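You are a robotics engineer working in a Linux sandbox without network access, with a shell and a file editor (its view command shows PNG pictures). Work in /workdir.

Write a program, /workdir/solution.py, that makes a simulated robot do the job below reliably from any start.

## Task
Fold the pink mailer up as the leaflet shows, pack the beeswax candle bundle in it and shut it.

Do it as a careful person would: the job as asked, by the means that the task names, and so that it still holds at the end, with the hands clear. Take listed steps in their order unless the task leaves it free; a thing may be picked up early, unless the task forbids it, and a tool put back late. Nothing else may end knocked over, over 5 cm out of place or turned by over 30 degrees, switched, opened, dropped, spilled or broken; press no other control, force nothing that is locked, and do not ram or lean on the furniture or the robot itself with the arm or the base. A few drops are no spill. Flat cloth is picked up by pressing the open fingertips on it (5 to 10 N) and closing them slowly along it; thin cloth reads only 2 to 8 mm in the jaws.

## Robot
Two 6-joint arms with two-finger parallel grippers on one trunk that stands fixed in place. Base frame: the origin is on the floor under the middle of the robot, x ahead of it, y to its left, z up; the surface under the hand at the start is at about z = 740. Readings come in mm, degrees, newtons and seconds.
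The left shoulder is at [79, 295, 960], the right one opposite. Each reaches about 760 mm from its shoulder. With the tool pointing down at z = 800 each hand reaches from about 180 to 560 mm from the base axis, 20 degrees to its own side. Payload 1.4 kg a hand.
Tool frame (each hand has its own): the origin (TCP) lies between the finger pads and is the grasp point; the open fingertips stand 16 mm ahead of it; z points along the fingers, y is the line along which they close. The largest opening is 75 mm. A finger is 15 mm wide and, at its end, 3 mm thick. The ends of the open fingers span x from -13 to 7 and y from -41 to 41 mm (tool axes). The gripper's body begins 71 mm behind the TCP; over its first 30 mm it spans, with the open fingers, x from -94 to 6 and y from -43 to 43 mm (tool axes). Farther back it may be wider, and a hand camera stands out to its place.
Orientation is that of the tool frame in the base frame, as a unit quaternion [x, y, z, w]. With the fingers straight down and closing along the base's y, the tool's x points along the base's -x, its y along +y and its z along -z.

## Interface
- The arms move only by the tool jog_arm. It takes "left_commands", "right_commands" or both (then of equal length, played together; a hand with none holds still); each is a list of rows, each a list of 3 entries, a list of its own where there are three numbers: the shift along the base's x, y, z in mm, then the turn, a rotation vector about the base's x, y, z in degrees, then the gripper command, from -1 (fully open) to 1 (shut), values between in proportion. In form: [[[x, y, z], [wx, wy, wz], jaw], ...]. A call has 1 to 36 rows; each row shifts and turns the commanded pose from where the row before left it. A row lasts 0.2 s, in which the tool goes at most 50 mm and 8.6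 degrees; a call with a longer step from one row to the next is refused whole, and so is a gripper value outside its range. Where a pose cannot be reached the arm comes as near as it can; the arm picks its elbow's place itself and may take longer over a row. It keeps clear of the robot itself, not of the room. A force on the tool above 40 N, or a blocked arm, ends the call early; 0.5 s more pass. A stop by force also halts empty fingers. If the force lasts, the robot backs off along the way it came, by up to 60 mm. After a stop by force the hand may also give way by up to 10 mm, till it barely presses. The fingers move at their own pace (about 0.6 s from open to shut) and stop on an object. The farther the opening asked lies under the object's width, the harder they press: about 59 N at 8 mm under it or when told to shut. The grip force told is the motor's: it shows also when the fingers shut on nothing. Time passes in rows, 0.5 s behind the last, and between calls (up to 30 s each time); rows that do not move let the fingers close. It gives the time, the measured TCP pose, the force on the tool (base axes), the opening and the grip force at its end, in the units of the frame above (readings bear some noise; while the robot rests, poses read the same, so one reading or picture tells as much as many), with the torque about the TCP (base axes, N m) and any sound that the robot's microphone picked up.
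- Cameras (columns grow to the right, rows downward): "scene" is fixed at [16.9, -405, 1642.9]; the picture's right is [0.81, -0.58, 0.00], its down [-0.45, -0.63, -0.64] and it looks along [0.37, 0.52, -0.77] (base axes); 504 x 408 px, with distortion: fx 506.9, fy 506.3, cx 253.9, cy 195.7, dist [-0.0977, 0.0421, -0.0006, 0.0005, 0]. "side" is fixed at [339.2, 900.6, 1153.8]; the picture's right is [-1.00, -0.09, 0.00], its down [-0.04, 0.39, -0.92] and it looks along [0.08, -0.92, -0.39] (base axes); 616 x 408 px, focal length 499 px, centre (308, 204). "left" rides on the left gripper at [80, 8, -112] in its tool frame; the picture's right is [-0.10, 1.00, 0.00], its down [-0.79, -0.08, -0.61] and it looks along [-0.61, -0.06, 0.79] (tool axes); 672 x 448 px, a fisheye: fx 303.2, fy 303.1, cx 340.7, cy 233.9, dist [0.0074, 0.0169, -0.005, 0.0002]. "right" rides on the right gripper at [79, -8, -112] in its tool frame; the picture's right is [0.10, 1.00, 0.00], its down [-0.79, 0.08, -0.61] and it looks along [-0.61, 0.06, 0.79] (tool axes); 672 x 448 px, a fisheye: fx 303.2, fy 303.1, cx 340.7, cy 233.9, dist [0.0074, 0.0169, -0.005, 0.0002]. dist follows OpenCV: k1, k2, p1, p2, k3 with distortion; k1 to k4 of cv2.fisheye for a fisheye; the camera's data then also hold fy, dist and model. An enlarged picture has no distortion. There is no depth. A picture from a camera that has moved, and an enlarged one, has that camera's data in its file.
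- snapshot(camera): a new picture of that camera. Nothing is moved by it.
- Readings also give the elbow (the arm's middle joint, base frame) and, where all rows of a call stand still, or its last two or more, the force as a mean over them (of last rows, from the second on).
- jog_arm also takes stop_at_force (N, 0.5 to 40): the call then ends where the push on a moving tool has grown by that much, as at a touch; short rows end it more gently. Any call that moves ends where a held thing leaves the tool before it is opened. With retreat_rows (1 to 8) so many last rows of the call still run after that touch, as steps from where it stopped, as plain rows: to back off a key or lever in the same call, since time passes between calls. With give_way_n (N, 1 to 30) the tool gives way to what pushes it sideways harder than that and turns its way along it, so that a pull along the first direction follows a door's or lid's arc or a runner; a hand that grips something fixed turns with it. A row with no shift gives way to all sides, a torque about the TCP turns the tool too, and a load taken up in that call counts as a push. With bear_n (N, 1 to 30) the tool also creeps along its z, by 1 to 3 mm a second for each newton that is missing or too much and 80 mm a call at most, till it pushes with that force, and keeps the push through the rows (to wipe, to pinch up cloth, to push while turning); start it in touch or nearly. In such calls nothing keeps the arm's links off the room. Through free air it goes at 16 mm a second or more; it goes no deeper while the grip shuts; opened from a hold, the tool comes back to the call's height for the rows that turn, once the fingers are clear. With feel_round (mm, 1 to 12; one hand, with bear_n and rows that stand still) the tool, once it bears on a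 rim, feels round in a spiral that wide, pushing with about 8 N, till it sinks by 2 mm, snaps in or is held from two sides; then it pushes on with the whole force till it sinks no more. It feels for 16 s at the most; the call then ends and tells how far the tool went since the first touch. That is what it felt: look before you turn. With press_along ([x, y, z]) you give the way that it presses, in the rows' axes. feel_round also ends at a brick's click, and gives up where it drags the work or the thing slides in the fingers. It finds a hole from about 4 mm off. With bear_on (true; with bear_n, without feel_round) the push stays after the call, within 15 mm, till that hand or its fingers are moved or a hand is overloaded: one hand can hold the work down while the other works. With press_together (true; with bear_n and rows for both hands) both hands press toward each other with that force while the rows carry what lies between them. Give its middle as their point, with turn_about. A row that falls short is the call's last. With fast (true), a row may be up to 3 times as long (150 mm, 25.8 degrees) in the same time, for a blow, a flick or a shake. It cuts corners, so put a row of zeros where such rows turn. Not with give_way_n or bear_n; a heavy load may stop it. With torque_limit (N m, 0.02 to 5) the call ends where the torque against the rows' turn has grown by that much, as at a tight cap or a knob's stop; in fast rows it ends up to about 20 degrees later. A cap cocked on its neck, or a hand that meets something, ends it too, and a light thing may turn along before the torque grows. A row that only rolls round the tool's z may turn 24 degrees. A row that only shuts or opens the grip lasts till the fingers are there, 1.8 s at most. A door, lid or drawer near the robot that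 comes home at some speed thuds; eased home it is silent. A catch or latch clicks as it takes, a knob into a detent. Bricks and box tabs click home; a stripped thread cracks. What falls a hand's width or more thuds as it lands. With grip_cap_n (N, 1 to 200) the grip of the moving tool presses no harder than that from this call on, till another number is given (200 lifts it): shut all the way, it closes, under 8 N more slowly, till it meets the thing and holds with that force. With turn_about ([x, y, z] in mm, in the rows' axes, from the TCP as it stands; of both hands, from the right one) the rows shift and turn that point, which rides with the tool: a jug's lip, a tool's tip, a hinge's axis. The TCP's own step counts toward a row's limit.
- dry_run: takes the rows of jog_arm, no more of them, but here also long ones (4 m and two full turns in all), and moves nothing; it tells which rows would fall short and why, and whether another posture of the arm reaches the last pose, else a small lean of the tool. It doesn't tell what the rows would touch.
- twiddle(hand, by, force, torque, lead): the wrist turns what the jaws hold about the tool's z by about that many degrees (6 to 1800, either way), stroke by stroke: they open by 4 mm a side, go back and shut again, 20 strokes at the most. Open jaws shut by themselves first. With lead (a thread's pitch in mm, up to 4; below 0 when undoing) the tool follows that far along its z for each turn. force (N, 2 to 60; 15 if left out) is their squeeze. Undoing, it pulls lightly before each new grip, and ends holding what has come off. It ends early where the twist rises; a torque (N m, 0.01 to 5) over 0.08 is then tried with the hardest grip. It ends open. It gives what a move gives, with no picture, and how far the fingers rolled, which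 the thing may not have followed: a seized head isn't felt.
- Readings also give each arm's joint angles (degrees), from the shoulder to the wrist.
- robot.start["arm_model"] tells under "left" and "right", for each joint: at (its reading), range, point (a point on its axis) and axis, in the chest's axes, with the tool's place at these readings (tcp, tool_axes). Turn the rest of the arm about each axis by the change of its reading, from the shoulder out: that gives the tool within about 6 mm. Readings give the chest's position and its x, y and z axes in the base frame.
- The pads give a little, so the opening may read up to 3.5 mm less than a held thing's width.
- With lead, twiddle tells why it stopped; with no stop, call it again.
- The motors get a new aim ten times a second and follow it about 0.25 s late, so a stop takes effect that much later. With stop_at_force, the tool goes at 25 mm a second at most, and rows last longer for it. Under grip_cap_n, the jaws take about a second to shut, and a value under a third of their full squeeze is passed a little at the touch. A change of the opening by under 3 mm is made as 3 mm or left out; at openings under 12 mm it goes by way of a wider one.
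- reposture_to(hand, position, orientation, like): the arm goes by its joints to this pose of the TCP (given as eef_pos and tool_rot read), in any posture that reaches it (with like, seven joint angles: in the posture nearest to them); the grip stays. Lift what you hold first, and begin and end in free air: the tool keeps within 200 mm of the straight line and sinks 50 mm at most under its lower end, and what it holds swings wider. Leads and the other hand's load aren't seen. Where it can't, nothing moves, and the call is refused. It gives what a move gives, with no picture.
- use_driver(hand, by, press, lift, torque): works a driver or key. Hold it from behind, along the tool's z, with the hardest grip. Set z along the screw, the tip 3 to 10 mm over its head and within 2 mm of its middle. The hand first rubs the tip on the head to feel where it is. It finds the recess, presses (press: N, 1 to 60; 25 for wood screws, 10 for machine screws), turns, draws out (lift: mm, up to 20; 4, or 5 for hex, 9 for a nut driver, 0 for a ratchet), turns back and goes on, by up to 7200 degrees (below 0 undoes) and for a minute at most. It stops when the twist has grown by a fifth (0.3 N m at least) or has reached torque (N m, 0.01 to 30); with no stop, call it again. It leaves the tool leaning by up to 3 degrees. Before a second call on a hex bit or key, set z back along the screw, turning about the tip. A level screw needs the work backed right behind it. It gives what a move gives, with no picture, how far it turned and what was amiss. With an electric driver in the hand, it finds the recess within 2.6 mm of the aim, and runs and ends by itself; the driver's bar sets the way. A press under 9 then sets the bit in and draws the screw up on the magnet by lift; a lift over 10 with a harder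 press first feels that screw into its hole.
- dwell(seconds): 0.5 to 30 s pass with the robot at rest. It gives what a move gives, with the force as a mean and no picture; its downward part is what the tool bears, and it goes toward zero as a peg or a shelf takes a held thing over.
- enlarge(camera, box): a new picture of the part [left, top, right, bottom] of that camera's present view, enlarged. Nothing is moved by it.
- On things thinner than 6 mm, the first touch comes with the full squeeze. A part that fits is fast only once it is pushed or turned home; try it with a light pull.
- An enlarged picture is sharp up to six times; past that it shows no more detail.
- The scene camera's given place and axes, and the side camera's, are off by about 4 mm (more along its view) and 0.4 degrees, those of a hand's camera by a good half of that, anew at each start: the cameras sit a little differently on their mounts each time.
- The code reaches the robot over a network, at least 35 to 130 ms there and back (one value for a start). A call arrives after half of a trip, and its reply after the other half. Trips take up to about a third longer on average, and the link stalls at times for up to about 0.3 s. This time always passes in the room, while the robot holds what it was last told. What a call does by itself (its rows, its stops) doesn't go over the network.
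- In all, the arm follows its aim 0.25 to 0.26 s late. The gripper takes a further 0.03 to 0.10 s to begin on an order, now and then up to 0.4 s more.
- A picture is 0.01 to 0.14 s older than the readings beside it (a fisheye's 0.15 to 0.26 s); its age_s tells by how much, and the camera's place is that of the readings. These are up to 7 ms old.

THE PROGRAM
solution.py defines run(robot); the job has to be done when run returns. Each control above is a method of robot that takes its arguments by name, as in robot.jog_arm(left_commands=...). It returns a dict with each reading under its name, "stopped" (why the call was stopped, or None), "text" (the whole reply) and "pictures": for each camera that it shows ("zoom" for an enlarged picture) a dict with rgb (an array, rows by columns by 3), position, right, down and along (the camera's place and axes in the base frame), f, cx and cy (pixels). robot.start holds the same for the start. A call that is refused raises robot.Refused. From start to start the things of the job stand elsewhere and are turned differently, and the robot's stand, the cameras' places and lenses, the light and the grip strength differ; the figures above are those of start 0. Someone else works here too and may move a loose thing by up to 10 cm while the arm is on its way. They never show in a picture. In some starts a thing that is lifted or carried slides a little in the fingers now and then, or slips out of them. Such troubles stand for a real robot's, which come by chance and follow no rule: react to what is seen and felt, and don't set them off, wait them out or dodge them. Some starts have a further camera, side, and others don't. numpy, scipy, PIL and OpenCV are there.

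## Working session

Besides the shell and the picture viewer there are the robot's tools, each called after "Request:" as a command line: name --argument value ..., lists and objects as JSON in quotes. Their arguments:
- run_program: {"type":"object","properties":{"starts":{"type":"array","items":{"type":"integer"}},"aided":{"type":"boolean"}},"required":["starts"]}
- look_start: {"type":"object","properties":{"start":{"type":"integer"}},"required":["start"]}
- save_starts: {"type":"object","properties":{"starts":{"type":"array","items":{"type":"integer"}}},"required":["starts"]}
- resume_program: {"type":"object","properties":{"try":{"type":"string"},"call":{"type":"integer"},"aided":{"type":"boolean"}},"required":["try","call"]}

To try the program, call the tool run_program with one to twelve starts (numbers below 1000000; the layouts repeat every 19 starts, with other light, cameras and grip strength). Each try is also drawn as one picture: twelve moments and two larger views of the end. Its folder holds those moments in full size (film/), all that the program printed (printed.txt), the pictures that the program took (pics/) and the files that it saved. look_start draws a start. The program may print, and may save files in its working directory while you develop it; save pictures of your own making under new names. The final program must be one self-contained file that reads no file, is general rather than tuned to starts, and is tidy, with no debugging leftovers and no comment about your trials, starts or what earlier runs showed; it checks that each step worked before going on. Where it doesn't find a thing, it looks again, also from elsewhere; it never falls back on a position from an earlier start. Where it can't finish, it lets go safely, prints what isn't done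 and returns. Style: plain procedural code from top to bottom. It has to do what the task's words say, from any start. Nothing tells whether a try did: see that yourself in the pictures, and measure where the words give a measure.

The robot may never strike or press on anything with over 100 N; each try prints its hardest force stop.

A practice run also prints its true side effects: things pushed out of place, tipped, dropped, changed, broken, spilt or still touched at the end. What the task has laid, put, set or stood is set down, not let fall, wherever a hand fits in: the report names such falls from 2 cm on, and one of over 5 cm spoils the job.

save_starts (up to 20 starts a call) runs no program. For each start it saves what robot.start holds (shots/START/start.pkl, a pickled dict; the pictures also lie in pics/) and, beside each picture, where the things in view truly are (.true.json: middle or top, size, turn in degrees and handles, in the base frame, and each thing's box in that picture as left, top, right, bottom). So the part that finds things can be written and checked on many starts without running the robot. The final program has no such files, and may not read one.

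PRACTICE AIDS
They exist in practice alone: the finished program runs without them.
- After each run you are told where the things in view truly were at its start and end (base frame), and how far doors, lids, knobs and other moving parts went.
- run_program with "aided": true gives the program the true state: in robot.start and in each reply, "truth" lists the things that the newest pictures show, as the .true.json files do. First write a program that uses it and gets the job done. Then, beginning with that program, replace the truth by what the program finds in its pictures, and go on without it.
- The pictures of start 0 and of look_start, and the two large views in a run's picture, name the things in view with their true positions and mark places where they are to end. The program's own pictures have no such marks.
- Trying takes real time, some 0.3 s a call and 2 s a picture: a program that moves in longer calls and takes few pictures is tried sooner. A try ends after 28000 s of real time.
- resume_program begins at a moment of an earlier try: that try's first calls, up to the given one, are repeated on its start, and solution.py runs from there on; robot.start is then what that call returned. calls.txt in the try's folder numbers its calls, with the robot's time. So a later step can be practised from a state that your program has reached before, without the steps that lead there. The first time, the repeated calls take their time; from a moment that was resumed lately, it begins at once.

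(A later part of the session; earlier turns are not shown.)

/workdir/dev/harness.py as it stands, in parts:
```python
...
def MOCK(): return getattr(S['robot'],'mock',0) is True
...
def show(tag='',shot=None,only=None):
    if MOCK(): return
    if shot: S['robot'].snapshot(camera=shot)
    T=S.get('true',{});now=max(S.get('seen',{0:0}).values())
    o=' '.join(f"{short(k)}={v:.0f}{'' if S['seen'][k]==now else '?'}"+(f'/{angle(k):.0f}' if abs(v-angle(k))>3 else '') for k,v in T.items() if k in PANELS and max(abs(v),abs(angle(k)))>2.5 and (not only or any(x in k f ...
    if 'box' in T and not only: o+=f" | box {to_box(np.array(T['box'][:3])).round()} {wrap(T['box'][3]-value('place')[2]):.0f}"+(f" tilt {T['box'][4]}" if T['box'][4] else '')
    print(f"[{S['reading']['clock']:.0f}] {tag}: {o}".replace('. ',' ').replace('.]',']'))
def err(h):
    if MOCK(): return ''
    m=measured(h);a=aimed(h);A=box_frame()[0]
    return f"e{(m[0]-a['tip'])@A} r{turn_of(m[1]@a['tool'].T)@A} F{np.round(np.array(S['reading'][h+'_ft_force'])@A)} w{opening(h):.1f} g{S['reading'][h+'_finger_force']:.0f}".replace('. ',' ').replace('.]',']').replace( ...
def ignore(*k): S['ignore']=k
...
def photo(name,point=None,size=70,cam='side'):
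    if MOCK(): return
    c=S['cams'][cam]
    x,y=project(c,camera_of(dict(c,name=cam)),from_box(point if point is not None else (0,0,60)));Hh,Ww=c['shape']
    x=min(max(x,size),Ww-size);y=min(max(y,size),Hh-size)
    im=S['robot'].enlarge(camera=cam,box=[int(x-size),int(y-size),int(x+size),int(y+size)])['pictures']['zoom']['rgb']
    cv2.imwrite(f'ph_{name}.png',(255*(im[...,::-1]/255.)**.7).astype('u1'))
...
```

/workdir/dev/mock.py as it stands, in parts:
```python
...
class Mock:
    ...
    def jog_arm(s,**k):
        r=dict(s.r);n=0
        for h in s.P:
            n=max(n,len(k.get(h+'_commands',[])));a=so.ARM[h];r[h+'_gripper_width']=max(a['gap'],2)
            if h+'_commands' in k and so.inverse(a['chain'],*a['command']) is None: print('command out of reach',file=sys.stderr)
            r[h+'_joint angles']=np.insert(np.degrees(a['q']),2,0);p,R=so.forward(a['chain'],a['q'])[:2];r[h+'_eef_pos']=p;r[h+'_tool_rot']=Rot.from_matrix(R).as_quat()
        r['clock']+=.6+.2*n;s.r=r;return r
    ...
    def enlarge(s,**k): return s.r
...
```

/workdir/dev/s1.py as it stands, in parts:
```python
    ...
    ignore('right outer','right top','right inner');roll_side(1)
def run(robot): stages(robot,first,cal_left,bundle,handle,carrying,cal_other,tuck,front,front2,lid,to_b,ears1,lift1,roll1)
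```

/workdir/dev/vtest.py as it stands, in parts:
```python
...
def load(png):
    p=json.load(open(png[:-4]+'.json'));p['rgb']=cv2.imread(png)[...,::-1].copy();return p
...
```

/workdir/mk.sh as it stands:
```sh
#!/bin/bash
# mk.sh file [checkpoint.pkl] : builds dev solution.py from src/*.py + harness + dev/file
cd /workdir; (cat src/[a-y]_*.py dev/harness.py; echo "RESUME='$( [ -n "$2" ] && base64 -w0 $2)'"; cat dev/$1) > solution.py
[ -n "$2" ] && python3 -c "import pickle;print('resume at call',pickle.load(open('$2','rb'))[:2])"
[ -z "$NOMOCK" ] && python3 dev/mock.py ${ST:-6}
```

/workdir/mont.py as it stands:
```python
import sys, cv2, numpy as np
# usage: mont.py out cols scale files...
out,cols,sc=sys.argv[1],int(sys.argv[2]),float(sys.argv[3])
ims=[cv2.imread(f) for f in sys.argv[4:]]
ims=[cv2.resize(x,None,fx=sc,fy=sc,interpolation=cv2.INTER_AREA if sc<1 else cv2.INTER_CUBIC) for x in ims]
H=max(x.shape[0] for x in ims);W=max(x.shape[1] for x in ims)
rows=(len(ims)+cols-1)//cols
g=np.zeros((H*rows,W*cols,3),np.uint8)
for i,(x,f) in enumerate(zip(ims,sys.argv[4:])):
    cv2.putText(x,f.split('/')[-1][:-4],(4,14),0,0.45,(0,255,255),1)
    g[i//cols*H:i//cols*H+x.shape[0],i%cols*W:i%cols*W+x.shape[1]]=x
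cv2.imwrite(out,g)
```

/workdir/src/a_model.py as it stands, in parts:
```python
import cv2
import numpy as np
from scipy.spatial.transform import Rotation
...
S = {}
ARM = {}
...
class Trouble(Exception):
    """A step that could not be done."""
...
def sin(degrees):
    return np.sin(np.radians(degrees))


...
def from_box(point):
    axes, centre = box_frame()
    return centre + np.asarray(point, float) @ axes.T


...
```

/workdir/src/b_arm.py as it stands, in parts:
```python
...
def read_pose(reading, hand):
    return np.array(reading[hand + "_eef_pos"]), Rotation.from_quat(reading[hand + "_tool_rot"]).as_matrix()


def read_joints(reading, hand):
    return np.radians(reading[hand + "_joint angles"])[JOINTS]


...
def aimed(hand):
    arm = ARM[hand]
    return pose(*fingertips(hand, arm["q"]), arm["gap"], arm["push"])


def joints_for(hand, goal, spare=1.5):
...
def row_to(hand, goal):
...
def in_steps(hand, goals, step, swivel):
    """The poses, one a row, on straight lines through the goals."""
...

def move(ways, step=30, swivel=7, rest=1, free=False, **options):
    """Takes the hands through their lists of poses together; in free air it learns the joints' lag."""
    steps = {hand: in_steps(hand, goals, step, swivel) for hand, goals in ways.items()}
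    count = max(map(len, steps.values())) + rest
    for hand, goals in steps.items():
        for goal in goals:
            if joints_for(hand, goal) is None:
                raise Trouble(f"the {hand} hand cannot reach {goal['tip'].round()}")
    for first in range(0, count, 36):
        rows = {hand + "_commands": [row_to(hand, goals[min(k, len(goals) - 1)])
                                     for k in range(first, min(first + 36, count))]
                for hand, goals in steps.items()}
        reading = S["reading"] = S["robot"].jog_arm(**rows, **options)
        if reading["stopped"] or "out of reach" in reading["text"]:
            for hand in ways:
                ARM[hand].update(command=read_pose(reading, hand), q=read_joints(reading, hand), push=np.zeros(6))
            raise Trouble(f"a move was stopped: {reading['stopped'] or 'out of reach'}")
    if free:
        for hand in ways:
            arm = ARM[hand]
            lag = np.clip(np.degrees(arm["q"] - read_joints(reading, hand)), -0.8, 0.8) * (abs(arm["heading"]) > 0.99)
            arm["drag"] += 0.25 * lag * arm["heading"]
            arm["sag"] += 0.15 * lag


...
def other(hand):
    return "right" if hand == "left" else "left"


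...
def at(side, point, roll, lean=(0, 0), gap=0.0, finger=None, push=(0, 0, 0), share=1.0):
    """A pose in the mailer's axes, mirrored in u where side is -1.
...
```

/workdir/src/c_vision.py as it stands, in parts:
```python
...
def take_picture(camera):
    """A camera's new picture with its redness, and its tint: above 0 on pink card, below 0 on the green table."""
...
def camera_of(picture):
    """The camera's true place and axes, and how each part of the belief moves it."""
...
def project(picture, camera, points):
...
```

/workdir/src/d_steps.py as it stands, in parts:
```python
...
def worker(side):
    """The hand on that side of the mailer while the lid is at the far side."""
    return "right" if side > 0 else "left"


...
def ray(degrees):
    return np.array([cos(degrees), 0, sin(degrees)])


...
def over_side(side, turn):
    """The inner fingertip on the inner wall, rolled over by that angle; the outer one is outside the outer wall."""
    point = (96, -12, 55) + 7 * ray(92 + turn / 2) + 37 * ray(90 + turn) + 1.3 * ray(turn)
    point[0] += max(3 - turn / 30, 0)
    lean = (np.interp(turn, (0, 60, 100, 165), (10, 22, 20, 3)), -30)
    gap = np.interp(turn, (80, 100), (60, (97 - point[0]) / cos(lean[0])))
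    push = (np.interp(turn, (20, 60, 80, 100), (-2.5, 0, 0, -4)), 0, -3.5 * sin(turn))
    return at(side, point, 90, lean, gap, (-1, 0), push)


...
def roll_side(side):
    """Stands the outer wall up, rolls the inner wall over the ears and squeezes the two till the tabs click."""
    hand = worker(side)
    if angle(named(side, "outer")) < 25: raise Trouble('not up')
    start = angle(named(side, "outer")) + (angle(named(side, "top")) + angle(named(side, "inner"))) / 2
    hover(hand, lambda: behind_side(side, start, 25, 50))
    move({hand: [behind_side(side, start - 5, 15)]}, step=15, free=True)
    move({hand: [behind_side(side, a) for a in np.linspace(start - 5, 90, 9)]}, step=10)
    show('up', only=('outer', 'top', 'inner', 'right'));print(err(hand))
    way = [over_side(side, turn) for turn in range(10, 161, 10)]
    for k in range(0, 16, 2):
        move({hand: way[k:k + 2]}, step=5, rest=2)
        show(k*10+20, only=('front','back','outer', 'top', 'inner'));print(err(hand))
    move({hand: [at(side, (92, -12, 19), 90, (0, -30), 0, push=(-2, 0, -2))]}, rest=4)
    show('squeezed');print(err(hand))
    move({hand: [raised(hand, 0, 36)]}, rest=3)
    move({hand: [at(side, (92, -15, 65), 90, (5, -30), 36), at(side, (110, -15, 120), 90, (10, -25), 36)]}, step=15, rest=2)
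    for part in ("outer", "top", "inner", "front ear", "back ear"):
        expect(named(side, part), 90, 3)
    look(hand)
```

```bash
cd /workdir; python3 - <<'E'
p='src/b_arm.py';s=open(p).read()
a=s.index('def move(');b=s.index('    if free:')
s=s[:a]+'''def move(ways, step=30, swivel=7, rest=1, free=False, holding=False, **options):
    """Takes the hands through their lists of poses together; in free air it learns the joints' lag.

    Card that slips off the fingers ends the move only where the hand is meant to be holding it.
    """
    steps = {hand: in_steps(hand, goals, step, swivel) for hand, goals in ways.items()}
    first, count = 0, max(map(len, steps.values())) + rest
    for hand, goals in steps.items():
        for goal in goals:
            if joints_for(hand, goal) is None:
                raise Trouble(f"the {hand} hand cannot reach {goal['tip'].round()}")
    while first < count:
        rows = {hand + "_commands": [row_to(hand, goals[min(k, len(goals) - 1)])
                                     for k in range(first, min(first + 36, count))]
                for hand, goals in steps.items()}
        reading = S["reading"] = S["robot"].jog_arm(**rows, **options)
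        stop = reading["stopped"] or "out of reach" * ("out of reach" in reading["text"])
        if stop:
            for hand in ways:
                ARM[hand].update(command=read_pose(reading, hand), q=read_joints(reading, hand), push=np.zeros(6))
            row = re.search(r"row (\\d+).*left the tool", stop)
            if holding or not row:
                raise Trouble(f"a move ended early: {stop}")
            first, count = first + int(row[1]), max(count, first + int(row[1]) + 1)
        else:
            first += 36
'''+s[b:]
open(p,'w').write(s)
p='src/a_model.py';s=open(p).read()
s=s.replace("import cv2\n","import re\n\nimport cv2\n",1)
open(p,'w').write(s)
p='src/d_steps.py';s=open(p).read()
s=s.replace('''    for k in range(0, 16, 2):
        move({hand: way[k:k + 2]}, step=5, rest=2)
        show(k*10+20, only=('front','back','outer', 'top', 'inner'));print(err(hand))
''','''    move({hand: way[:8]}, step=5, rest=0)
    for k in range(8, 16, 2):
        move({hand: way[k:k + 2]}, step=5, rest=2)
        show(k*10+20, only=('outer', 'top', 'inner'));print(err(hand),err(other(hand)))
''')
open(p,'w').write(s)
E
./mk.sh s1.py runs/070_start6/ck_lift1.pkl
```

```text
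resume at call (229, 'lift1')
mock ok 476
roll1: r right front ear 0 tip[ 92 -12 19]@[ 92 -20 29]; hands 41 [378 47 742][364 -88 759]
```

Request:
resume_program --try "070_start6" --call 229 --aided true

```text
start 6: the program ran to its end; ended at 478 s after 14 calls; force stops 0; side effects: mailer is still touched; picture: runs/071_start6/film.png
truly, at the start (base frame, mm): pink mailer middle [323.0, 268.0, 741.0], turned -90.0 degrees; beeswax candle bundle middle [485.0, -208.0, 757.0], turned -54.0 degrees; pink mailer inside top [327.0, 268.0, 743.0], turned -90.0 degrees; pink mailer front wall middle [244.0, 267.0, 741.0], turned to 0.0 degrees (shut 90.0, open 0.0); pink mailer left front ear middle [244.0, 383.0, 741.0], turned to -0.0 degrees (shut 90.0, open 0.0); pink mailer left outer wall middle [322.0, 389.0, 741.0], turned to -0.0 degrees (shut 90.0, open 0.0); pink mailer back wall middle [403.0, 268.0, 741.0], turned to -0.0 degrees (shut 90.0, open 0.0); pink mailer right front ear middle [246.0, 151.0, 741.0], turned to -0.0 degrees (shut 90.0, open 0.0); pink mailer left wall top middle [322.0, 418.0, 741.0], turned to 0.0 degrees (shut 90.0, open 0.0); pink mailer right outer wall middle [324.0, 146.0, 741.0], turned to -0.0 degrees (shut 90.0, open 0.0); pink mailer left back ear middle [400.0, 384.0, 741.0], turned to 0.0 degrees (shut 90.0, open 0.0); pink mailer left inner wall middle [322.0, 446.0, 741.0], turned to 0.0 degrees (shut 90.0, open 0.0); pink mailer right wall top middle [324.0, 117.0, 741.0], turned to 0.0 degrees (shut 90.0, open 0.0); pink mailer right back ear middle [402.0, 152.0, 741.0], turned to 0.0 degrees (shut 90.0, open 0.0); pink mailer right inner wall middle [324.0, 89.0, 741.0], turned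 to 0.0 degrees (shut 90.0, open 0.0); pink mailer lid middle [481.0, 269.0, 741.0], turned to -0.0 degrees (shut 90.0, open 0.0)
truly, at the end (base frame, mm): pink mailer middle [379.0, 8.0, 741.0], turned -90.0 degrees; beeswax candle bundle middle [398.0, -467.0, 757.0], turned 63.0 degrees; pink mailer inside top [383.0, 8.0, 743.0], turned -90.0 degrees; pink mailer back wall middle [437.0, 8.0, 767.0], turned to 80.8 degrees (shut 90.0, open 0.0); pink mailer front wall middle [324.0, 8.0, 767.0], turned to 87.8 degrees (shut 90.0, open 0.0); pink mailer right inner wall middle [379.0, -97.0, 803.0], turned to 42.6 degrees (shut 90.0, open 0.0); pink mailer left outer wall middle [379.0, 130.0, 742.0], turned to 0.7 degrees (shut 90.0, open 0.0); pink mailer left back ear middle [437.0, 124.0, 765.0], turned to -0.8 degrees (shut 90.0, open 0.0); pink mailer right lid wing middle [442.0, -93.0, 846.0], turned to 24.4 degrees (shut 90.0, open 0.0); pink mailer left front ear middle [319.0, 124.0, 765.0], turned to -12.8 degrees (shut 90.0, open 0.0); pink mailer right wall top middle [379.0, -118.0, 785.0], turned to 50.2 degrees (shut 90.0, open 0.0); pink mailer left wall top middle [379.0, 159.0, 742.0], turned to -0.0 degrees (shut 90.0, open 0.0); pink mailer right front ear middle [348.0, -85.0, 767.0], turned to 88.6 degrees (shut 90.0, open 0.0); pink mailer lid middle [449.0, 8.0, 844.0], turned to 0.8 degrees (shut 90.0, open 0.0); pink mailer right outer wall middle [379.0, -103.0, 762.0], turned to 51.8 degrees (shut 90.0, open 0.0); pink mailer left lid wing middle [449.0, 111.0, 845.0], turned to 1.2 degrees (shut 90.0, open 0.0)
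truly, parts that move: pink mailer front wall turns from 90 (shut) to 0 (open) degrees: 0 at the start, 0 to 90.8 on the way, 87.8 at the end; pink mailer left front ear turns from 90 (shut) to 0 (open) degrees: -0 at the start, -12.9 to -0 on the way, -12.8 at the end; pink mailer left outer wall turns from 90 (shut) to 0 (open) degrees: -0 at the start, -0 to 1.1 on the way, 0.7 at the end; pink mailer back wall turns from 90 (shut) to 0 (open) degrees: -0 at the start, -0 to 89.7 on the way, 80.8 at the end; pink mailer right front ear turns from 90 (shut) to 0 (open) degrees: -0 at the start, -12.9 to 152.9 on the way, 88.6 at the end; pink mailer left wall top turns from 90 (shut) to 0 (open) degrees: 0 at the start, 0 to 0.2 on the way, -0 at the end; pink mailer right outer wall turns from 90 (shut) to 0 (open) degrees: -0 at the start, -0 to 90.5 on the way, 51.8 at the end; pink mailer left back ear turns from 90 (shut) to 0 (open) degrees: 0 at the start, -0.8 to 0 on the way, -0.8 at the end
[461] up: rfe=89 ro=81/36 rt=13/9 rbe=87 ri=5/2 rw=24
e[1.2 1.3 1.2] r[ 0.6 -0.3 0 ] F[ 1 -0 -2] w59.8 g0
[466] 100: ro=90/36 rt=72/9 ri=24/2
e[-2.3 -0.8 0.8] r[-0.1 0.4 0.4] F[ 5 -3 6] w46.1 g1 e[-3.3 0.6 -0.3] r[0.1 1.3 1.4] F[-2 -3 22] w0.0 g44
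[468] 120: ro=90/36 rt=83/9 ri=31/2
e[-2.8 0.9 2.9] r[0.5 0.6 0.3] F[ 6 -4 6] w40.8 g2 e[-3.5 0.3 -1 ] r[-0  1.4 1.4] F[-3 -4 22] w0.0 g44
[470] 140: ro=90/36 rt=90/9 ri=44/2
e[-3  2.9 5.6] r[0.9 0.4 0.2] F[ 8 -4 7] w31.9 g3 e[-3.5 0.3 -1 ] r[-0  1.4 1.4] F[-3 -4 22] w0.0 g44
  !! 471.1 ['stopped in row 3 (right hand): the held thing left the tool; the commanded pose is now the measured one']
[472] 160: ro=90/36 rt=92/9 ri=65/2
e[-2.9 4.2 7.5] r[1.2 0.5 0.1] F[ 7 -3 7] w20.4 g3 e[-1.1 3.3 2.9] r[0.6 0.9 1.4] F[-1 -2 5] w0.0 g45
[474] squeezed: fr=88 lfe=-13 ba=83 rfe=90 ro=90/36 rt=80/9 rbe=90/86 ri=86/2 rw=24 tu=4? | box [-6  4  1] -1
e[-13.7  6.9  9.7] r[ 1.3 3.8 -0.3] F[ 6 -3 7] w14.6 g55
[478] end: fr=88 lfe=-13 ba=81 rfe=89 ro=52 rt=50 rbe=89? ri=43 rw=24 tu=4? | box [-5  6  1] -0
== roll1 call 243
```

```bash
cd /workdir
python3 - <<'E'
p='src/b_arm.py';s=open(p).read()
a=s.index('        if stop:');b=s.index('    if free:')
s=s[:a]+'''        if not stop:
            first += 36
            continue
        pressing = {hand: [aimed(hand)] for hand in ARM if hand not in ways and ARM[hand]["push"].any()}
        for hand, arm in ARM.items():
            arm.update(command=read_pose(reading, hand), q=read_joints(reading, hand), push=np.zeros(6))
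        row = re.search(r"row (\\d+).*left the tool", stop)
        if holding or not row:
            raise Trouble(f"a move ended early: {stop}")
        if pressing:
            move(pressing)
        first += int(row[1])
        count = max(count, first + 1)
'''+s[b:]
open(p,'w').write(s)
p='src/d_steps.py';s=open(p).read()
s=s.replace("+ 37 * ray(90 + turn) + 1.3 * ray(turn)","+ np.interp(turn, (110, 160), (37, 51)) * ray(90 + turn)")
s=s.replace("point = (96, -12, 55) +","point = (96, -12, 56) +")
s=s.replace("(np.interp(turn, (20, 60, 80, 100), (-2.5, 0, 0, -4)), 0, -3.5 * sin(turn))","(np.interp(turn, (20, 60, 80, 100), (-2.5, 0, 0, -4)), 0, -min(turn / 20, 5))")
s=s.replace('''    move({hand: [at(side, (92, -12, 19), 90, (0, -30), 0, push=(-2, 0, -2))]}, rest=4)
    show('squeezed');print(err(hand))
''','''    move({hand: [at(side, (83, -12, 6), 90, (0, -30), 28, push=(-4, 0, -6))]}, rest=2)
    show('deep', only=('outer', 'top', 'inner'));print(err(hand))
    move({hand: [at(side, (92, -12, 6), 90, (0, -30), 0, push=(-2, 0, -2))]}, step=3, rest=4)
    show('squeezed');print(err(hand))
''')
open(p,'w').write(s)
E
./mk.sh s1.py runs/070_start6/ck_lift1.pkl
```

```text
resume at call (229, 'lift1')
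mock ok 479
roll1: r right front ear 0 tip[ 86 -12  6]@[92 -6 27]; hands 31 [378 47 742][364 -79 746]
```

Request:
resume_program --try "070_start6" --call 229 --aided true

```text
start 6: the program ran to its end; ended at 483 s after 16 calls; force stops 0; side effects: mailer is still touched; picture: runs/072_start6/film.png
truly, at the start (base frame, mm): pink mailer middle [323.0, 268.0, 741.0], turned -90.0 degrees; beeswax candle bundle middle [485.0, -208.0, 757.0], turned -54.0 degrees; pink mailer inside top [327.0, 268.0, 743.0], turned -90.0 degrees; pink mailer front wall middle [244.0, 267.0, 741.0], turned to 0.0 degrees (shut 90.0, open 0.0); pink mailer left front ear middle [244.0, 383.0, 741.0], turned to -0.0 degrees (shut 90.0, open 0.0); pink mailer left outer wall middle [322.0, 389.0, 741.0], turned to -0.0 degrees (shut 90.0, open 0.0); pink mailer back wall middle [403.0, 268.0, 741.0], turned to -0.0 degrees (shut 90.0, open 0.0); pink mailer right front ear middle [246.0, 151.0, 741.0], turned to -0.0 degrees (shut 90.0, open 0.0); pink mailer left wall top middle [322.0, 418.0, 741.0], turned to 0.0 degrees (shut 90.0, open 0.0); pink mailer right outer wall middle [324.0, 146.0, 741.0], turned to -0.0 degrees (shut 90.0, open 0.0); pink mailer left back ear middle [400.0, 384.0, 741.0], turned to 0.0 degrees (shut 90.0, open 0.0); pink mailer left inner wall middle [322.0, 446.0, 741.0], turned to 0.0 degrees (shut 90.0, open 0.0); pink mailer right wall top middle [324.0, 117.0, 741.0], turned to 0.0 degrees (shut 90.0, open 0.0); pink mailer right back ear middle [402.0, 152.0, 741.0], turned to 0.0 degrees (shut 90.0, open 0.0); pink mailer right inner wall middle [324.0, 89.0, 741.0], turned to 0.0 degrees (shut 90.0, open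 0.0); pink mailer lid middle [481.0, 269.0, 741.0], turned to -0.0 degrees (shut 90.0, open 0.0)
truly, at the end (base frame, mm): pink mailer middle [377.0, 1.0, 741.0], turned -89.0 degrees; beeswax candle bundle middle [398.0, -467.0, 757.0], turned 63.0 degrees; pink mailer inside top [381.0, 1.0, 743.0], turned -89.0 degrees; pink mailer left outer wall middle [376.0, 123.0, 742.0], turned to 0.9 degrees (shut 90.0, open 0.0); pink mailer back wall middle [435.0, 2.0, 767.0], turned to 80.8 degrees (shut 90.0, open 0.0); pink mailer front wall middle [322.0, 1.0, 767.0], turned to 87.5 degrees (shut 90.0, open 0.0); pink mailer right inner wall middle [378.0, -100.0, 795.0], turned to 58.7 degrees (shut 90.0, open 0.0); pink mailer left back ear middle [434.0, 118.0, 765.0], turned to -0.7 degrees (shut 90.0, open 0.0); pink mailer left front ear middle [315.0, 116.0, 765.0], turned to -12.8 degrees (shut 90.0, open 0.0); pink mailer right lid wing middle [440.0, -99.0, 846.0], turned to 24.4 degrees (shut 90.0, open 0.0); pink mailer right wall top middle [378.0, -125.0, 785.0], turned to 52.9 degrees (shut 90.0, open 0.0); pink mailer left wall top middle [375.0, 152.0, 742.0], turned to 0.2 degrees (shut 90.0, open 0.0); pink mailer right front ear middle [346.0, -92.0, 767.0], turned to 88.6 degrees (shut 90.0, open 0.0); pink mailer right outer wall middle [378.0, -110.0, 762.0], turned to 51.9 degrees (shut 90.0, open 0.0); pink mailer lid middle [447.0, 2.0, 844.0], turned to 0.8 degrees (shut 90.0, open 0.0); pink mailer left lid wing middle [445.0, 105.0, 845.0], turned to 1.1 degrees (shut 90.0, open 0.0)
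truly, parts that move: pink mailer front wall turns from 90 (shut) to 0 (open) degrees: 0 at the start, 0 to 87.9 on the way, 87.5 at the end; pink mailer left front ear turns from 90 (shut) to 0 (open) degrees: -0 at the start, -12.8 to -0 on the way, -12.8 at the end; pink mailer left outer wall turns from 90 (shut) to 0 (open) degrees: -0 at the start, -0 to 1 on the way, 0.9 at the end; pink mailer back wall turns from 90 (shut) to 0 (open) degrees: -0 at the start, -0 to 84.5 on the way, 80.8 at the end; pink mailer right front ear turns from 90 (shut) to 0 (open) degrees: -0 at the start, -0 to 90 on the way, 88.6 at the end; pink mailer left wall top turns from 90 (shut) to 0 (open) degrees: 0 at the start, 0 to 0.2 on the way, 0.2 at the end; pink mailer right outer wall turns from 90 (shut) to 0 (open) degrees: -0 at the start, -0 to 90.5 on the way, 51.9 at the end; pink mailer left back ear turns from 90 (shut) to 0 (open) degrees: 0 at the start, -0.8 to 0 on the way, -0.7 at the end
[461] up: rfe=89 ro=81/35 rt=13/8 rbe=87 ri=5/2 rw=24
e[0.7 1.5 1.6] r[ 0.6 -0.2 0.2] F[ 2 -1 -2] w59.8 g0
[466] 100: ro=90/35 rt=73/8 ri=28/2
e[-2.1 -2.9 -1.6] r[-0.3 0.1 0.6] F[ 5 -3 6] w46.1 g0 e[-3.3 0.6 -0.3] r[0.1 1.3 1.4] F[-2 -3 23] w0.0 g44
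[468] 120: ro=90/35 rt=84/8 ri=34/2
e[-2.3 -2.4 -0.8] r[-0.2 0.4 0.7] F[ 6 -3 5] w43.2 g1 e[-3.5 0.3 -1 ] r[-0  1.4 1.4] F[-2 -4 22] w0.0 g44
[470] 140: ro=90/35 rt=91/8 ri=51/2
e[-1.8 -1.2 -0.3] r[0.1 0.4 0.2] F[ 6 -3 6] w36.0 g1 e[-3.5 0.3 -1 ] r[-0  1.4 1.4] F[-3 -4 23] w0.0 g44
  !! 472.2 ['stopped in row 6 (right hand): the held thing left the tool; the commanded pose is now the measured one']
[475] 160: ro=89/35 rt=92/8 ri=69/2
e[-2 -0.5 0.8] r[-0  0.3 0.1] F[ 7 -4 8] w24.5 g6 e[-5.1 -1.3 -2.3] r[0.1 1.3 1 ] F[-1 -3 24] w0.0 g44
[476] deep: ro=89/35 rt=82/8 ri=77/2
e[-2.2 -1.8 0 ] r[-0.3 0.3 -0.3] F[ 6 -3 7] w28.3 g0
[478] squeezed: fr=88 lfe=-13 ba=83 rfe=90 ro=90/35 rt=68/8 rbe=90/86 ri=112/2 rw=24 tu=4? | box [3 2 1] 0
e[-2.5 -0.5 0.8] r[ 0.1 0.2 -0.5] F[-1 2 1] w8.4 g60
[482] end: fr=88 lfe=-13 ba=81 rfe=89 ro=52 rt=53 rbe=89? ri=59 rw=24 tu=4? | box [2 3 1] 0
== roll1 call 245
```

```bash
cd /workdir; python3 - <<'E'
p='src/d_steps.py';s=open(p).read()
s=s.replace('''    move({hand: way[:8]}, step=5, rest=0)
    for k in range(8, 16, 2):
        move({hand: way[k:k + 2]}, step=5, rest=2)
        show(k*10+20, only=('outer', 'top', 'inner'));print(err(hand),err(other(hand)))
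''','''    move({hand: way}, step=5, rest=0)
''')
s=s.replace("    show('up', only=('outer', 'top', 'inner', 'right'));print(err(hand))\n","")
s=s.replace('''    show('squeezed');print(err(hand))
''','''    show('squeezed');print(err(hand))


def click_side(side):
    hand = worker(side)
    for cap,z,push in ((10,6,0),(6,6,0),(6,16,0),(6,8,-8),(20,4,-25),(10,4,-12)):
        move({hand: [at(side, (92, -12, z), 90, (0, -30), 0, push=(-2, 0, push))]}, step=3, rest=8, grip_cap_n=cap)
        show((cap,z,push), only=('outer', 'top', 'inner'));print(err(hand))
''')
open(p,'w').write(s)
p='dev/s1.py';s=open(p).read()
s=s.replace("def run(robot)","def click1():\n    ignore('right outer','right top','right inner');click_side(1)\ndef run(robot)").replace("roll1)","roll1,click1)")
open(p,'w').write(s)
E
./mk.sh s1.py runs/070_start6/ck_lift1.pkl
```

```text
resume at call (229, 'lift1')
mock ok 492
roll1: r right front ear 0 tip[ 86 -12  6]@[92 -6 27]; hands 31 [378 47 742][364 -79 746]
click1: hands 40 [378 47 742][364 -88 753]; r beam 14 [ 92 -12  4]; r front 6 tip[ 92 -12  4]@[ 70 -48 55]; r right front ear 0 tip[ 92 -12  6]@[ 92 -20 16]
```

Request:
resume_program --try "070_start6" --call 229 --aided true

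```text
start 6: the program ran to its end; ended at 483 s after 12 calls; force stops 0; side effects: mailer is still touched; mailer right side is still touched; mailer right inner is still touched; picture: runs/073_start6/film.png
truly, at the start (base frame, mm): pink mailer middle [323.0, 268.0, 741.0], turned -90.0 degrees; beeswax candle bundle middle [485.0, -208.0, 757.0], turned -54.0 degrees; pink mailer inside top [327.0, 268.0, 743.0], turned -90.0 degrees; pink mailer front wall middle [244.0, 267.0, 741.0], turned to 0.0 degrees (shut 90.0, open 0.0); pink mailer left front ear middle [244.0, 383.0, 741.0], turned to -0.0 degrees (shut 90.0, open 0.0); pink mailer left outer wall middle [322.0, 389.0, 741.0], turned to -0.0 degrees (shut 90.0, open 0.0); pink mailer back wall middle [403.0, 268.0, 741.0], turned to -0.0 degrees (shut 90.0, open 0.0); pink mailer right front ear middle [246.0, 151.0, 741.0], turned to -0.0 degrees (shut 90.0, open 0.0); pink mailer left wall top middle [322.0, 418.0, 741.0], turned to 0.0 degrees (shut 90.0, open 0.0); pink mailer right outer wall middle [324.0, 146.0, 741.0], turned to -0.0 degrees (shut 90.0, open 0.0); pink mailer left back ear middle [400.0, 384.0, 741.0], turned to 0.0 degrees (shut 90.0, open 0.0); pink mailer left inner wall middle [322.0, 446.0, 741.0], turned to 0.0 degrees (shut 90.0, open 0.0); pink mailer right wall top middle [324.0, 117.0, 741.0], turned to 0.0 degrees (shut 90.0, open 0.0); pink mailer right back ear middle [402.0, 152.0, 741.0], turned to 0.0 degrees (shut 90.0, open 0.0); pink mailer right inner wall middle [324.0, 89.0, 741.0], turned to 0.0 degrees (shut 90.0, open 0.0); pink mailer lid middle [481.0, 269.0, 741.0], turned to -0.0 degrees (shut 90.0, open 0.0)
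truly, at the end (base frame, mm): pink mailer middle [376.0, 1.0, 741.0], turned -90.0 degrees; beeswax candle bundle middle [398.0, -467.0, 757.0], turned 63.0 degrees; pink mailer right front ear middle [345.0, -91.0, 767.0], turned to 89.8 degrees (shut 90.0, open 0.0); pink mailer right outer wall middle [377.0, -94.0, 767.0], turned to 90.4 degrees (shut 90.0, open 0.0); pink mailer right inner wall middle [377.0, -88.0, 770.0], turned to 109.6 degrees (shut 90.0, open 0.0); pink mailer right wall top middle [377.0, -91.0, 794.0], turned to 70.5 degrees (shut 90.0, open 0.0); pink mailer right back ear middle [411.0, -91.0, 769.0], turned to 89.8 degrees (shut 90.0, open 0.0); pink mailer back wall middle [434.0, 2.0, 767.0], turned to 82.3 degrees (shut 90.0, open 0.0); pink mailer left outer wall middle [376.0, 123.0, 742.0], turned to 0.6 degrees (shut 90.0, open 0.0); pink mailer front wall middle [321.0, 1.0, 767.0], turned to 87.6 degrees (shut 90.0, open 0.0); pink mailer left back ear middle [434.0, 118.0, 765.0], turned to -0.8 degrees (shut 90.0, open 0.0); pink mailer left front ear middle [316.0, 117.0, 765.0], turned to -12.8 degrees (shut 90.0, open 0.0); pink mailer left wall top middle [376.0, 152.0, 742.0], turned to 0.1 degrees (shut 90.0, open 0.0); pink mailer lid middle [444.0, 2.0, 844.0], turned to 0.8 degrees (shut 90.0, open 0.0); pink mailer right lid wing middle [437.0, -100.0, 846.0], turned to 24.4 degrees (shut 90.0, open 0.0); pink mailer left lid wing middle [443.0, 105.0, 845.0], turned to 1.1 degrees (shut 90.0, open 0.0)
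truly, parts that move: pink mailer front wall turns from 90 (shut) to 0 (open) degrees: 0 at the start, 0 to 87.9 on the way, 87.6 at the end; pink mailer left front ear turns from 90 (shut) to 0 (open) degrees: -0 at the start, -12.8 to -0 on the way, -12.8 at the end; pink mailer left outer wall turns from 90 (shut) to 0 (open) degrees: -0 at the start, -0 to 0.6 on the way, 0.6 at the end; pink mailer back wall turns from 90 (shut) to 0 (open) degrees: -0 at the start, -0 to 83.2 on the way, 82.3 at the end; pink mailer right front ear turns from 90 (shut) to 0 (open) degrees: -0 at the start, -0 to 89.8 on the way, 89.8 at the end; pink mailer left wall top turns from 90 (shut) to 0 (open) degrees: 0 at the start, 0 to 0.2 on the way, 0.1 at the end; pink mailer right outer wall turns from 90 (shut) to 0 (open) degrees: -0 at the start, -0 to 90.4 on the way, 90.4 at the end; pink mailer left back ear turns from 90 (shut) to 0 (open) degrees: 0 at the start, -0.8 to 0 on the way, -0.8 at the end
[469] deep: ro=89/35 rt=79/8 ri=80/2
e[-2.5 -1.2 -0.8] r[-0.2 1.1 0.2] F[ 8 -3 7] w28.3 g2
[471] squeezed: fr=88 lfe=-13 ba=82 rfe=90 ro=90/35 rt=68/8 rbe=90/86 ri=112/2 rw=24 tu=4? | box [2 2 1] 0
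e[-2.4 0.1 0.7] r[ 0.1 0.5 -0.5] F[-2 2 0] w8.4 g59
[471] end: fr=88 lfe=-13 ba=82 rfe=90 ro=90/35 rt=68/8 rbe=90/86 ri=112/2 rw=24 tu=4? | box [2 2 1] 0
== roll1 call 236
[473] (10, 6, 0): ro=90/35 rt=68/8 ri=112/2
e[-2.3 0.4 1 ] r[ 0.1 0.5 -0.1] F[-2 2 -3] w9.1 g13
[476] (6, 6, 0): ro=90/35 rt=68/8 ri=112/2
e[-2.4 -0  0.7] r[ 0  0.6 -0 ] F[-1 3 -2] w9.1 g7
[479] (6, 16, 0): ro=90/35 rt=68/8 ri=112/2
e[-2.7 -0.6 -7.8] r[-0.2 0.7 0.1] F[-0 3 -9] w9.1 g7
[482] (6, 8, -8): ro=90/35 rt=68/8 ri=112/2
e[-1.8 -1.7 -2.4] r[-0.4 0.5 0.2] F[ 3 -0 10] w9.1 g7
  !! 483.1 ["right hand out of reach, approached as far as the arm can: row 4 (row 4: the arm would meet the robot's body; short by 15.0 mm and 3.0 degrees)"]
TROUBLE a move ended early: out of reach
[483] end: fr=88 lfe=-13 ba=82 rfe=90 ro=90/35 rt=70/8 rbe=90/86 ri=110/2 rw=24 tu=4? | box [3 1 1] -1
```

```bash
cd /workdir; cat > /tmp/x.py <<'E'
def zoom(h,n,point,size=50):
    if MOCK(): return
    p=take_picture(h);x,y=project(p,camera_of(p),from_box(point));x=np.clip(x,size,672-size);y=np.clip(y,size,448-size)
    im=S['robot'].enlarge(camera=h,box=[int(x-size),int(y-size),int(x+size),int(y+size)])['pictures']['zoom']['rgb']
    cv2.imwrite(f'ph_{n}.png',(255*(im[...,::-1]/255.)**.6).astype('u1'))
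def click1():
    hand='right';side=1
    zoom('right','r0',(88,-28,3));zoom('left','l0',(88,-28,3));zoom('left','l1',(88,28,3));photo('s0',(88,0,20),40,'side')
    for gap in (9,12,15,19):
        move({hand: [at(side, (97-gap/2, -12, 6), 90, (0, -30), gap, push=(-4, 0, 0))]}, step=3, rest=5)
        show(gap, only=('outer', 'top', 'inner'));print(err(hand))
    zoom('right','r1',(88,-28,3))
E
cat dev/s1.py /tmp/x.py > dev/s2.py; ./mk.sh s2.py runs/073_start6/ck_roll1.pkl; python3 - <<'E'
import json
for t in json.load(open('/workdir/shots/6/pics/000_scene.true.json'))['things']:
    if 'inner' in t['name'] or t['name']=='pink mailer' or 'inside' in t['name']: print(t)
E
```

```text
resume at call (236, 'roll1')
mock ok 478
click1: hands 36 [378 47 742][364 -84 746]; r right front ear 2 tip[ 93 -12  6]@[97 -4 36]
{'name': 'pink mailer', 'centre': [323.0, 268.0, 741.0], 'size': [191.0, 108.0, 3.0], 'yaw': -90.0, 'tilt': 0, 'foot_top_z': [740.0, 743.0], 'box': [119, 184, 205, 254]}
{'name': 'pink mailer inside', 'top': [327.0, 268.0, 743.0], 'size': [147.0, 81.0], 'yaw': -90.0}
{'name': 'pink mailer left inner wall', 'centre': [322.0, 446.0, 741.0], 'handles': [[322.0, 463.0, 741.0]], 'moves': 'turns', 'axis': [1.0, 0.01, 0.0], 'pivot': [322.0, 421.0, 741.0], 'now': 0.0, 'shut_open': [90.0, 0.0], 'box': [90, 186, 111, 207]}
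{'name': 'pink mailer right inner wall', 'centre': [324.0, 89.0, 741.0], 'handles': [[325.0, 72.0, 741.0]], 'moves': 'turns', 'axis': [-1.0, -0.01, 0.0], 'pivot': [324.0, 114.0, 741.0], 'now': 0.0, 'shut_open': [90.0, 0.0], 'box': [202, 229, 240, 272]}
```

Request:
resume_program --try "073_start6" --call 236 --aided true

```text
start 6: the program ran to its end; ended at 481 s after 13 calls; force stops 0; side effects: mailer is still touched; mailer right side is still touched; mailer right inner is still touched; picture: runs/074_start6/film.png
truly, at the start (base frame, mm): pink mailer middle [323.0, 268.0, 741.0], turned -90.0 degrees; beeswax candle bundle middle [485.0, -208.0, 757.0], turned -54.0 degrees; pink mailer inside top [327.0, 268.0, 743.0], turned -90.0 degrees; pink mailer front wall middle [244.0, 267.0, 741.0], turned to 0.0 degrees (shut 90.0, open 0.0); pink mailer left front ear middle [244.0, 383.0, 741.0], turned to -0.0 degrees (shut 90.0, open 0.0); pink mailer left outer wall middle [322.0, 389.0, 741.0], turned to -0.0 degrees (shut 90.0, open 0.0); pink mailer back wall middle [403.0, 268.0, 741.0], turned to -0.0 degrees (shut 90.0, open 0.0); pink mailer right front ear middle [246.0, 151.0, 741.0], turned to -0.0 degrees (shut 90.0, open 0.0); pink mailer left wall top middle [322.0, 418.0, 741.0], turned to 0.0 degrees (shut 90.0, open 0.0); pink mailer right outer wall middle [324.0, 146.0, 741.0], turned to -0.0 degrees (shut 90.0, open 0.0); pink mailer left back ear middle [400.0, 384.0, 741.0], turned to 0.0 degrees (shut 90.0, open 0.0); pink mailer left inner wall middle [322.0, 446.0, 741.0], turned to 0.0 degrees (shut 90.0, open 0.0); pink mailer right wall top middle [324.0, 117.0, 741.0], turned to 0.0 degrees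 (shut 90.0, open 0.0); pink mailer right back ear middle [402.0, 152.0, 741.0], turned to 0.0 degrees (shut 90.0, open 0.0); pink mailer right inner wall middle [324.0, 89.0, 741.0], turned to 0.0 degrees (shut 90.0, open 0.0); pink mailer lid middle [481.0, 269.0, 741.0], turned to -0.0 degrees (shut 90.0, open 0.0)
truly, at the end (base frame, mm): pink mailer middle [377.0, 2.0, 741.0], turned -90.0 degrees; beeswax candle bundle middle [398.0, -467.0, 757.0], turned 63.0 degrees; pink mailer right front ear middle [345.0, -91.0, 767.0], turned to 89.9 degrees (shut 90.0, open 0.0); pink mailer right outer wall middle [378.0, -94.0, 767.0], turned to 90.4 degrees (shut 90.0, open 0.0); pink mailer right inner wall middle [377.0, -83.0, 771.0], turned to 103.1 degrees (shut 90.0, open 0.0); pink mailer right wall top middle [377.0, -90.0, 794.0], turned to 66.3 degrees (shut 90.0, open 0.0); pink mailer right back ear middle [412.0, -90.0, 769.0], turned to 89.9 degrees (shut 90.0, open 0.0); pink mailer back wall middle [434.0, 2.0, 767.0], turned to 82.2 degrees (shut 90.0, open 0.0); pink mailer left outer wall middle [376.0, 123.0, 742.0], turned to 0.6 degrees (shut 90.0, open 0.0); pink mailer front wall middle [321.0, 1.0, 767.0], turned to 86.7 degrees (shut 90.0, open 0.0); pink mailer left back ear middle [434.0, 118.0, 765.0], turned to -0.8 degrees (shut 90.0, open 0.0); pink mailer left front ear middle [315.0, 117.0, 765.0], turned to -12.8 degrees (shut 90.0, open 0.0); pink mailer left wall top middle [376.0, 152.0, 742.0], turned to 0.1 degrees (shut 90.0, open 0.0); pink mailer right lid wing middle [437.0, -99.0, 846.0], turned to 24.4 degrees (shut 90.0, open 0.0); pink mailer lid middle [444.0, 2.0, 844.0], turned to 0.8 degrees (shut 90.0, open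 0.0); pink mailer left lid wing middle [443.0, 105.0, 845.0], turned to 1.1 degrees (shut 90.0, open 0.0)
truly, parts that move: pink mailer front wall turns from 90 (shut) to 0 (open) degrees: 0 at the start, 0 to 87.9 on the way, 86.7 at the end; pink mailer left front ear turns from 90 (shut) to 0 (open) degrees: -0 at the start, -12.8 to -0 on the way, -12.8 at the end; pink mailer left outer wall turns from 90 (shut) to 0 (open) degrees: -0 at the start, -0 to 0.6 on the way, 0.6 at the end; pink mailer back wall turns from 90 (shut) to 0 (open) degrees: -0 at the start, -0 to 83.2 on the way, 82.2 at the end; pink mailer right front ear turns from 90 (shut) to 0 (open) degrees: -0 at the start, -0 to 89.9 on the way, 89.9 at the end; pink mailer left wall top turns from 90 (shut) to 0 (open) degrees: 0 at the start, 0 to 0.2 on the way, 0.1 at the end; pink mailer right outer wall turns from 90 (shut) to 0 (open) degrees: -0 at the start, -0 to 90.4 on the way, 90.4 at the end; pink mailer left back ear turns from 90 (shut) to 0 (open) degrees: 0 at the start, -0.8 to 0 on the way, -0.8 at the end
[474] 9: ro=90/35 rt=69/8 ri=111/2
e[-3.9 0.2 0.8] r[-0  1.2 0.4] F[ 2 2 -0] w9.6 g4
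[476] 12: ro=90/35 rt=69/8 ri=109/2
e[-3.5 0.5 1.2] r[0 1.3 0.4] F[ 5 -0 -4] w10.8 g4
[478] 15: ro=90/35 rt=68/8 ri=105/2
e[-4.4 -0.4 1.6] r[0.1 1.5 0.1] F[ 7 -1 -2] w15.1 g2
[481] 19: ro=90/35 rt=66/8 ri=103/2
e[-3.8 -0.7 1.7] r[0.1 0.8 0.1] F[ 8 -2 -0] w18.0 g3
[481] end: fr=87 lfe=-13 ba=82 rfe=90 ro=90/35 rt=66/8 rbe=90/86 ri=103/2 rw=24 tu=4? | box [2 2 1] -1
== click1 call 249
```

```bash
cd /workdir/runs/074_start6; python3 ../../mont.py /workdir/m.png 3 1 ph_r0.png ph_r1.png ph_l0.png ph_l1.png ph_s0.png
```

```text
(no output)
```

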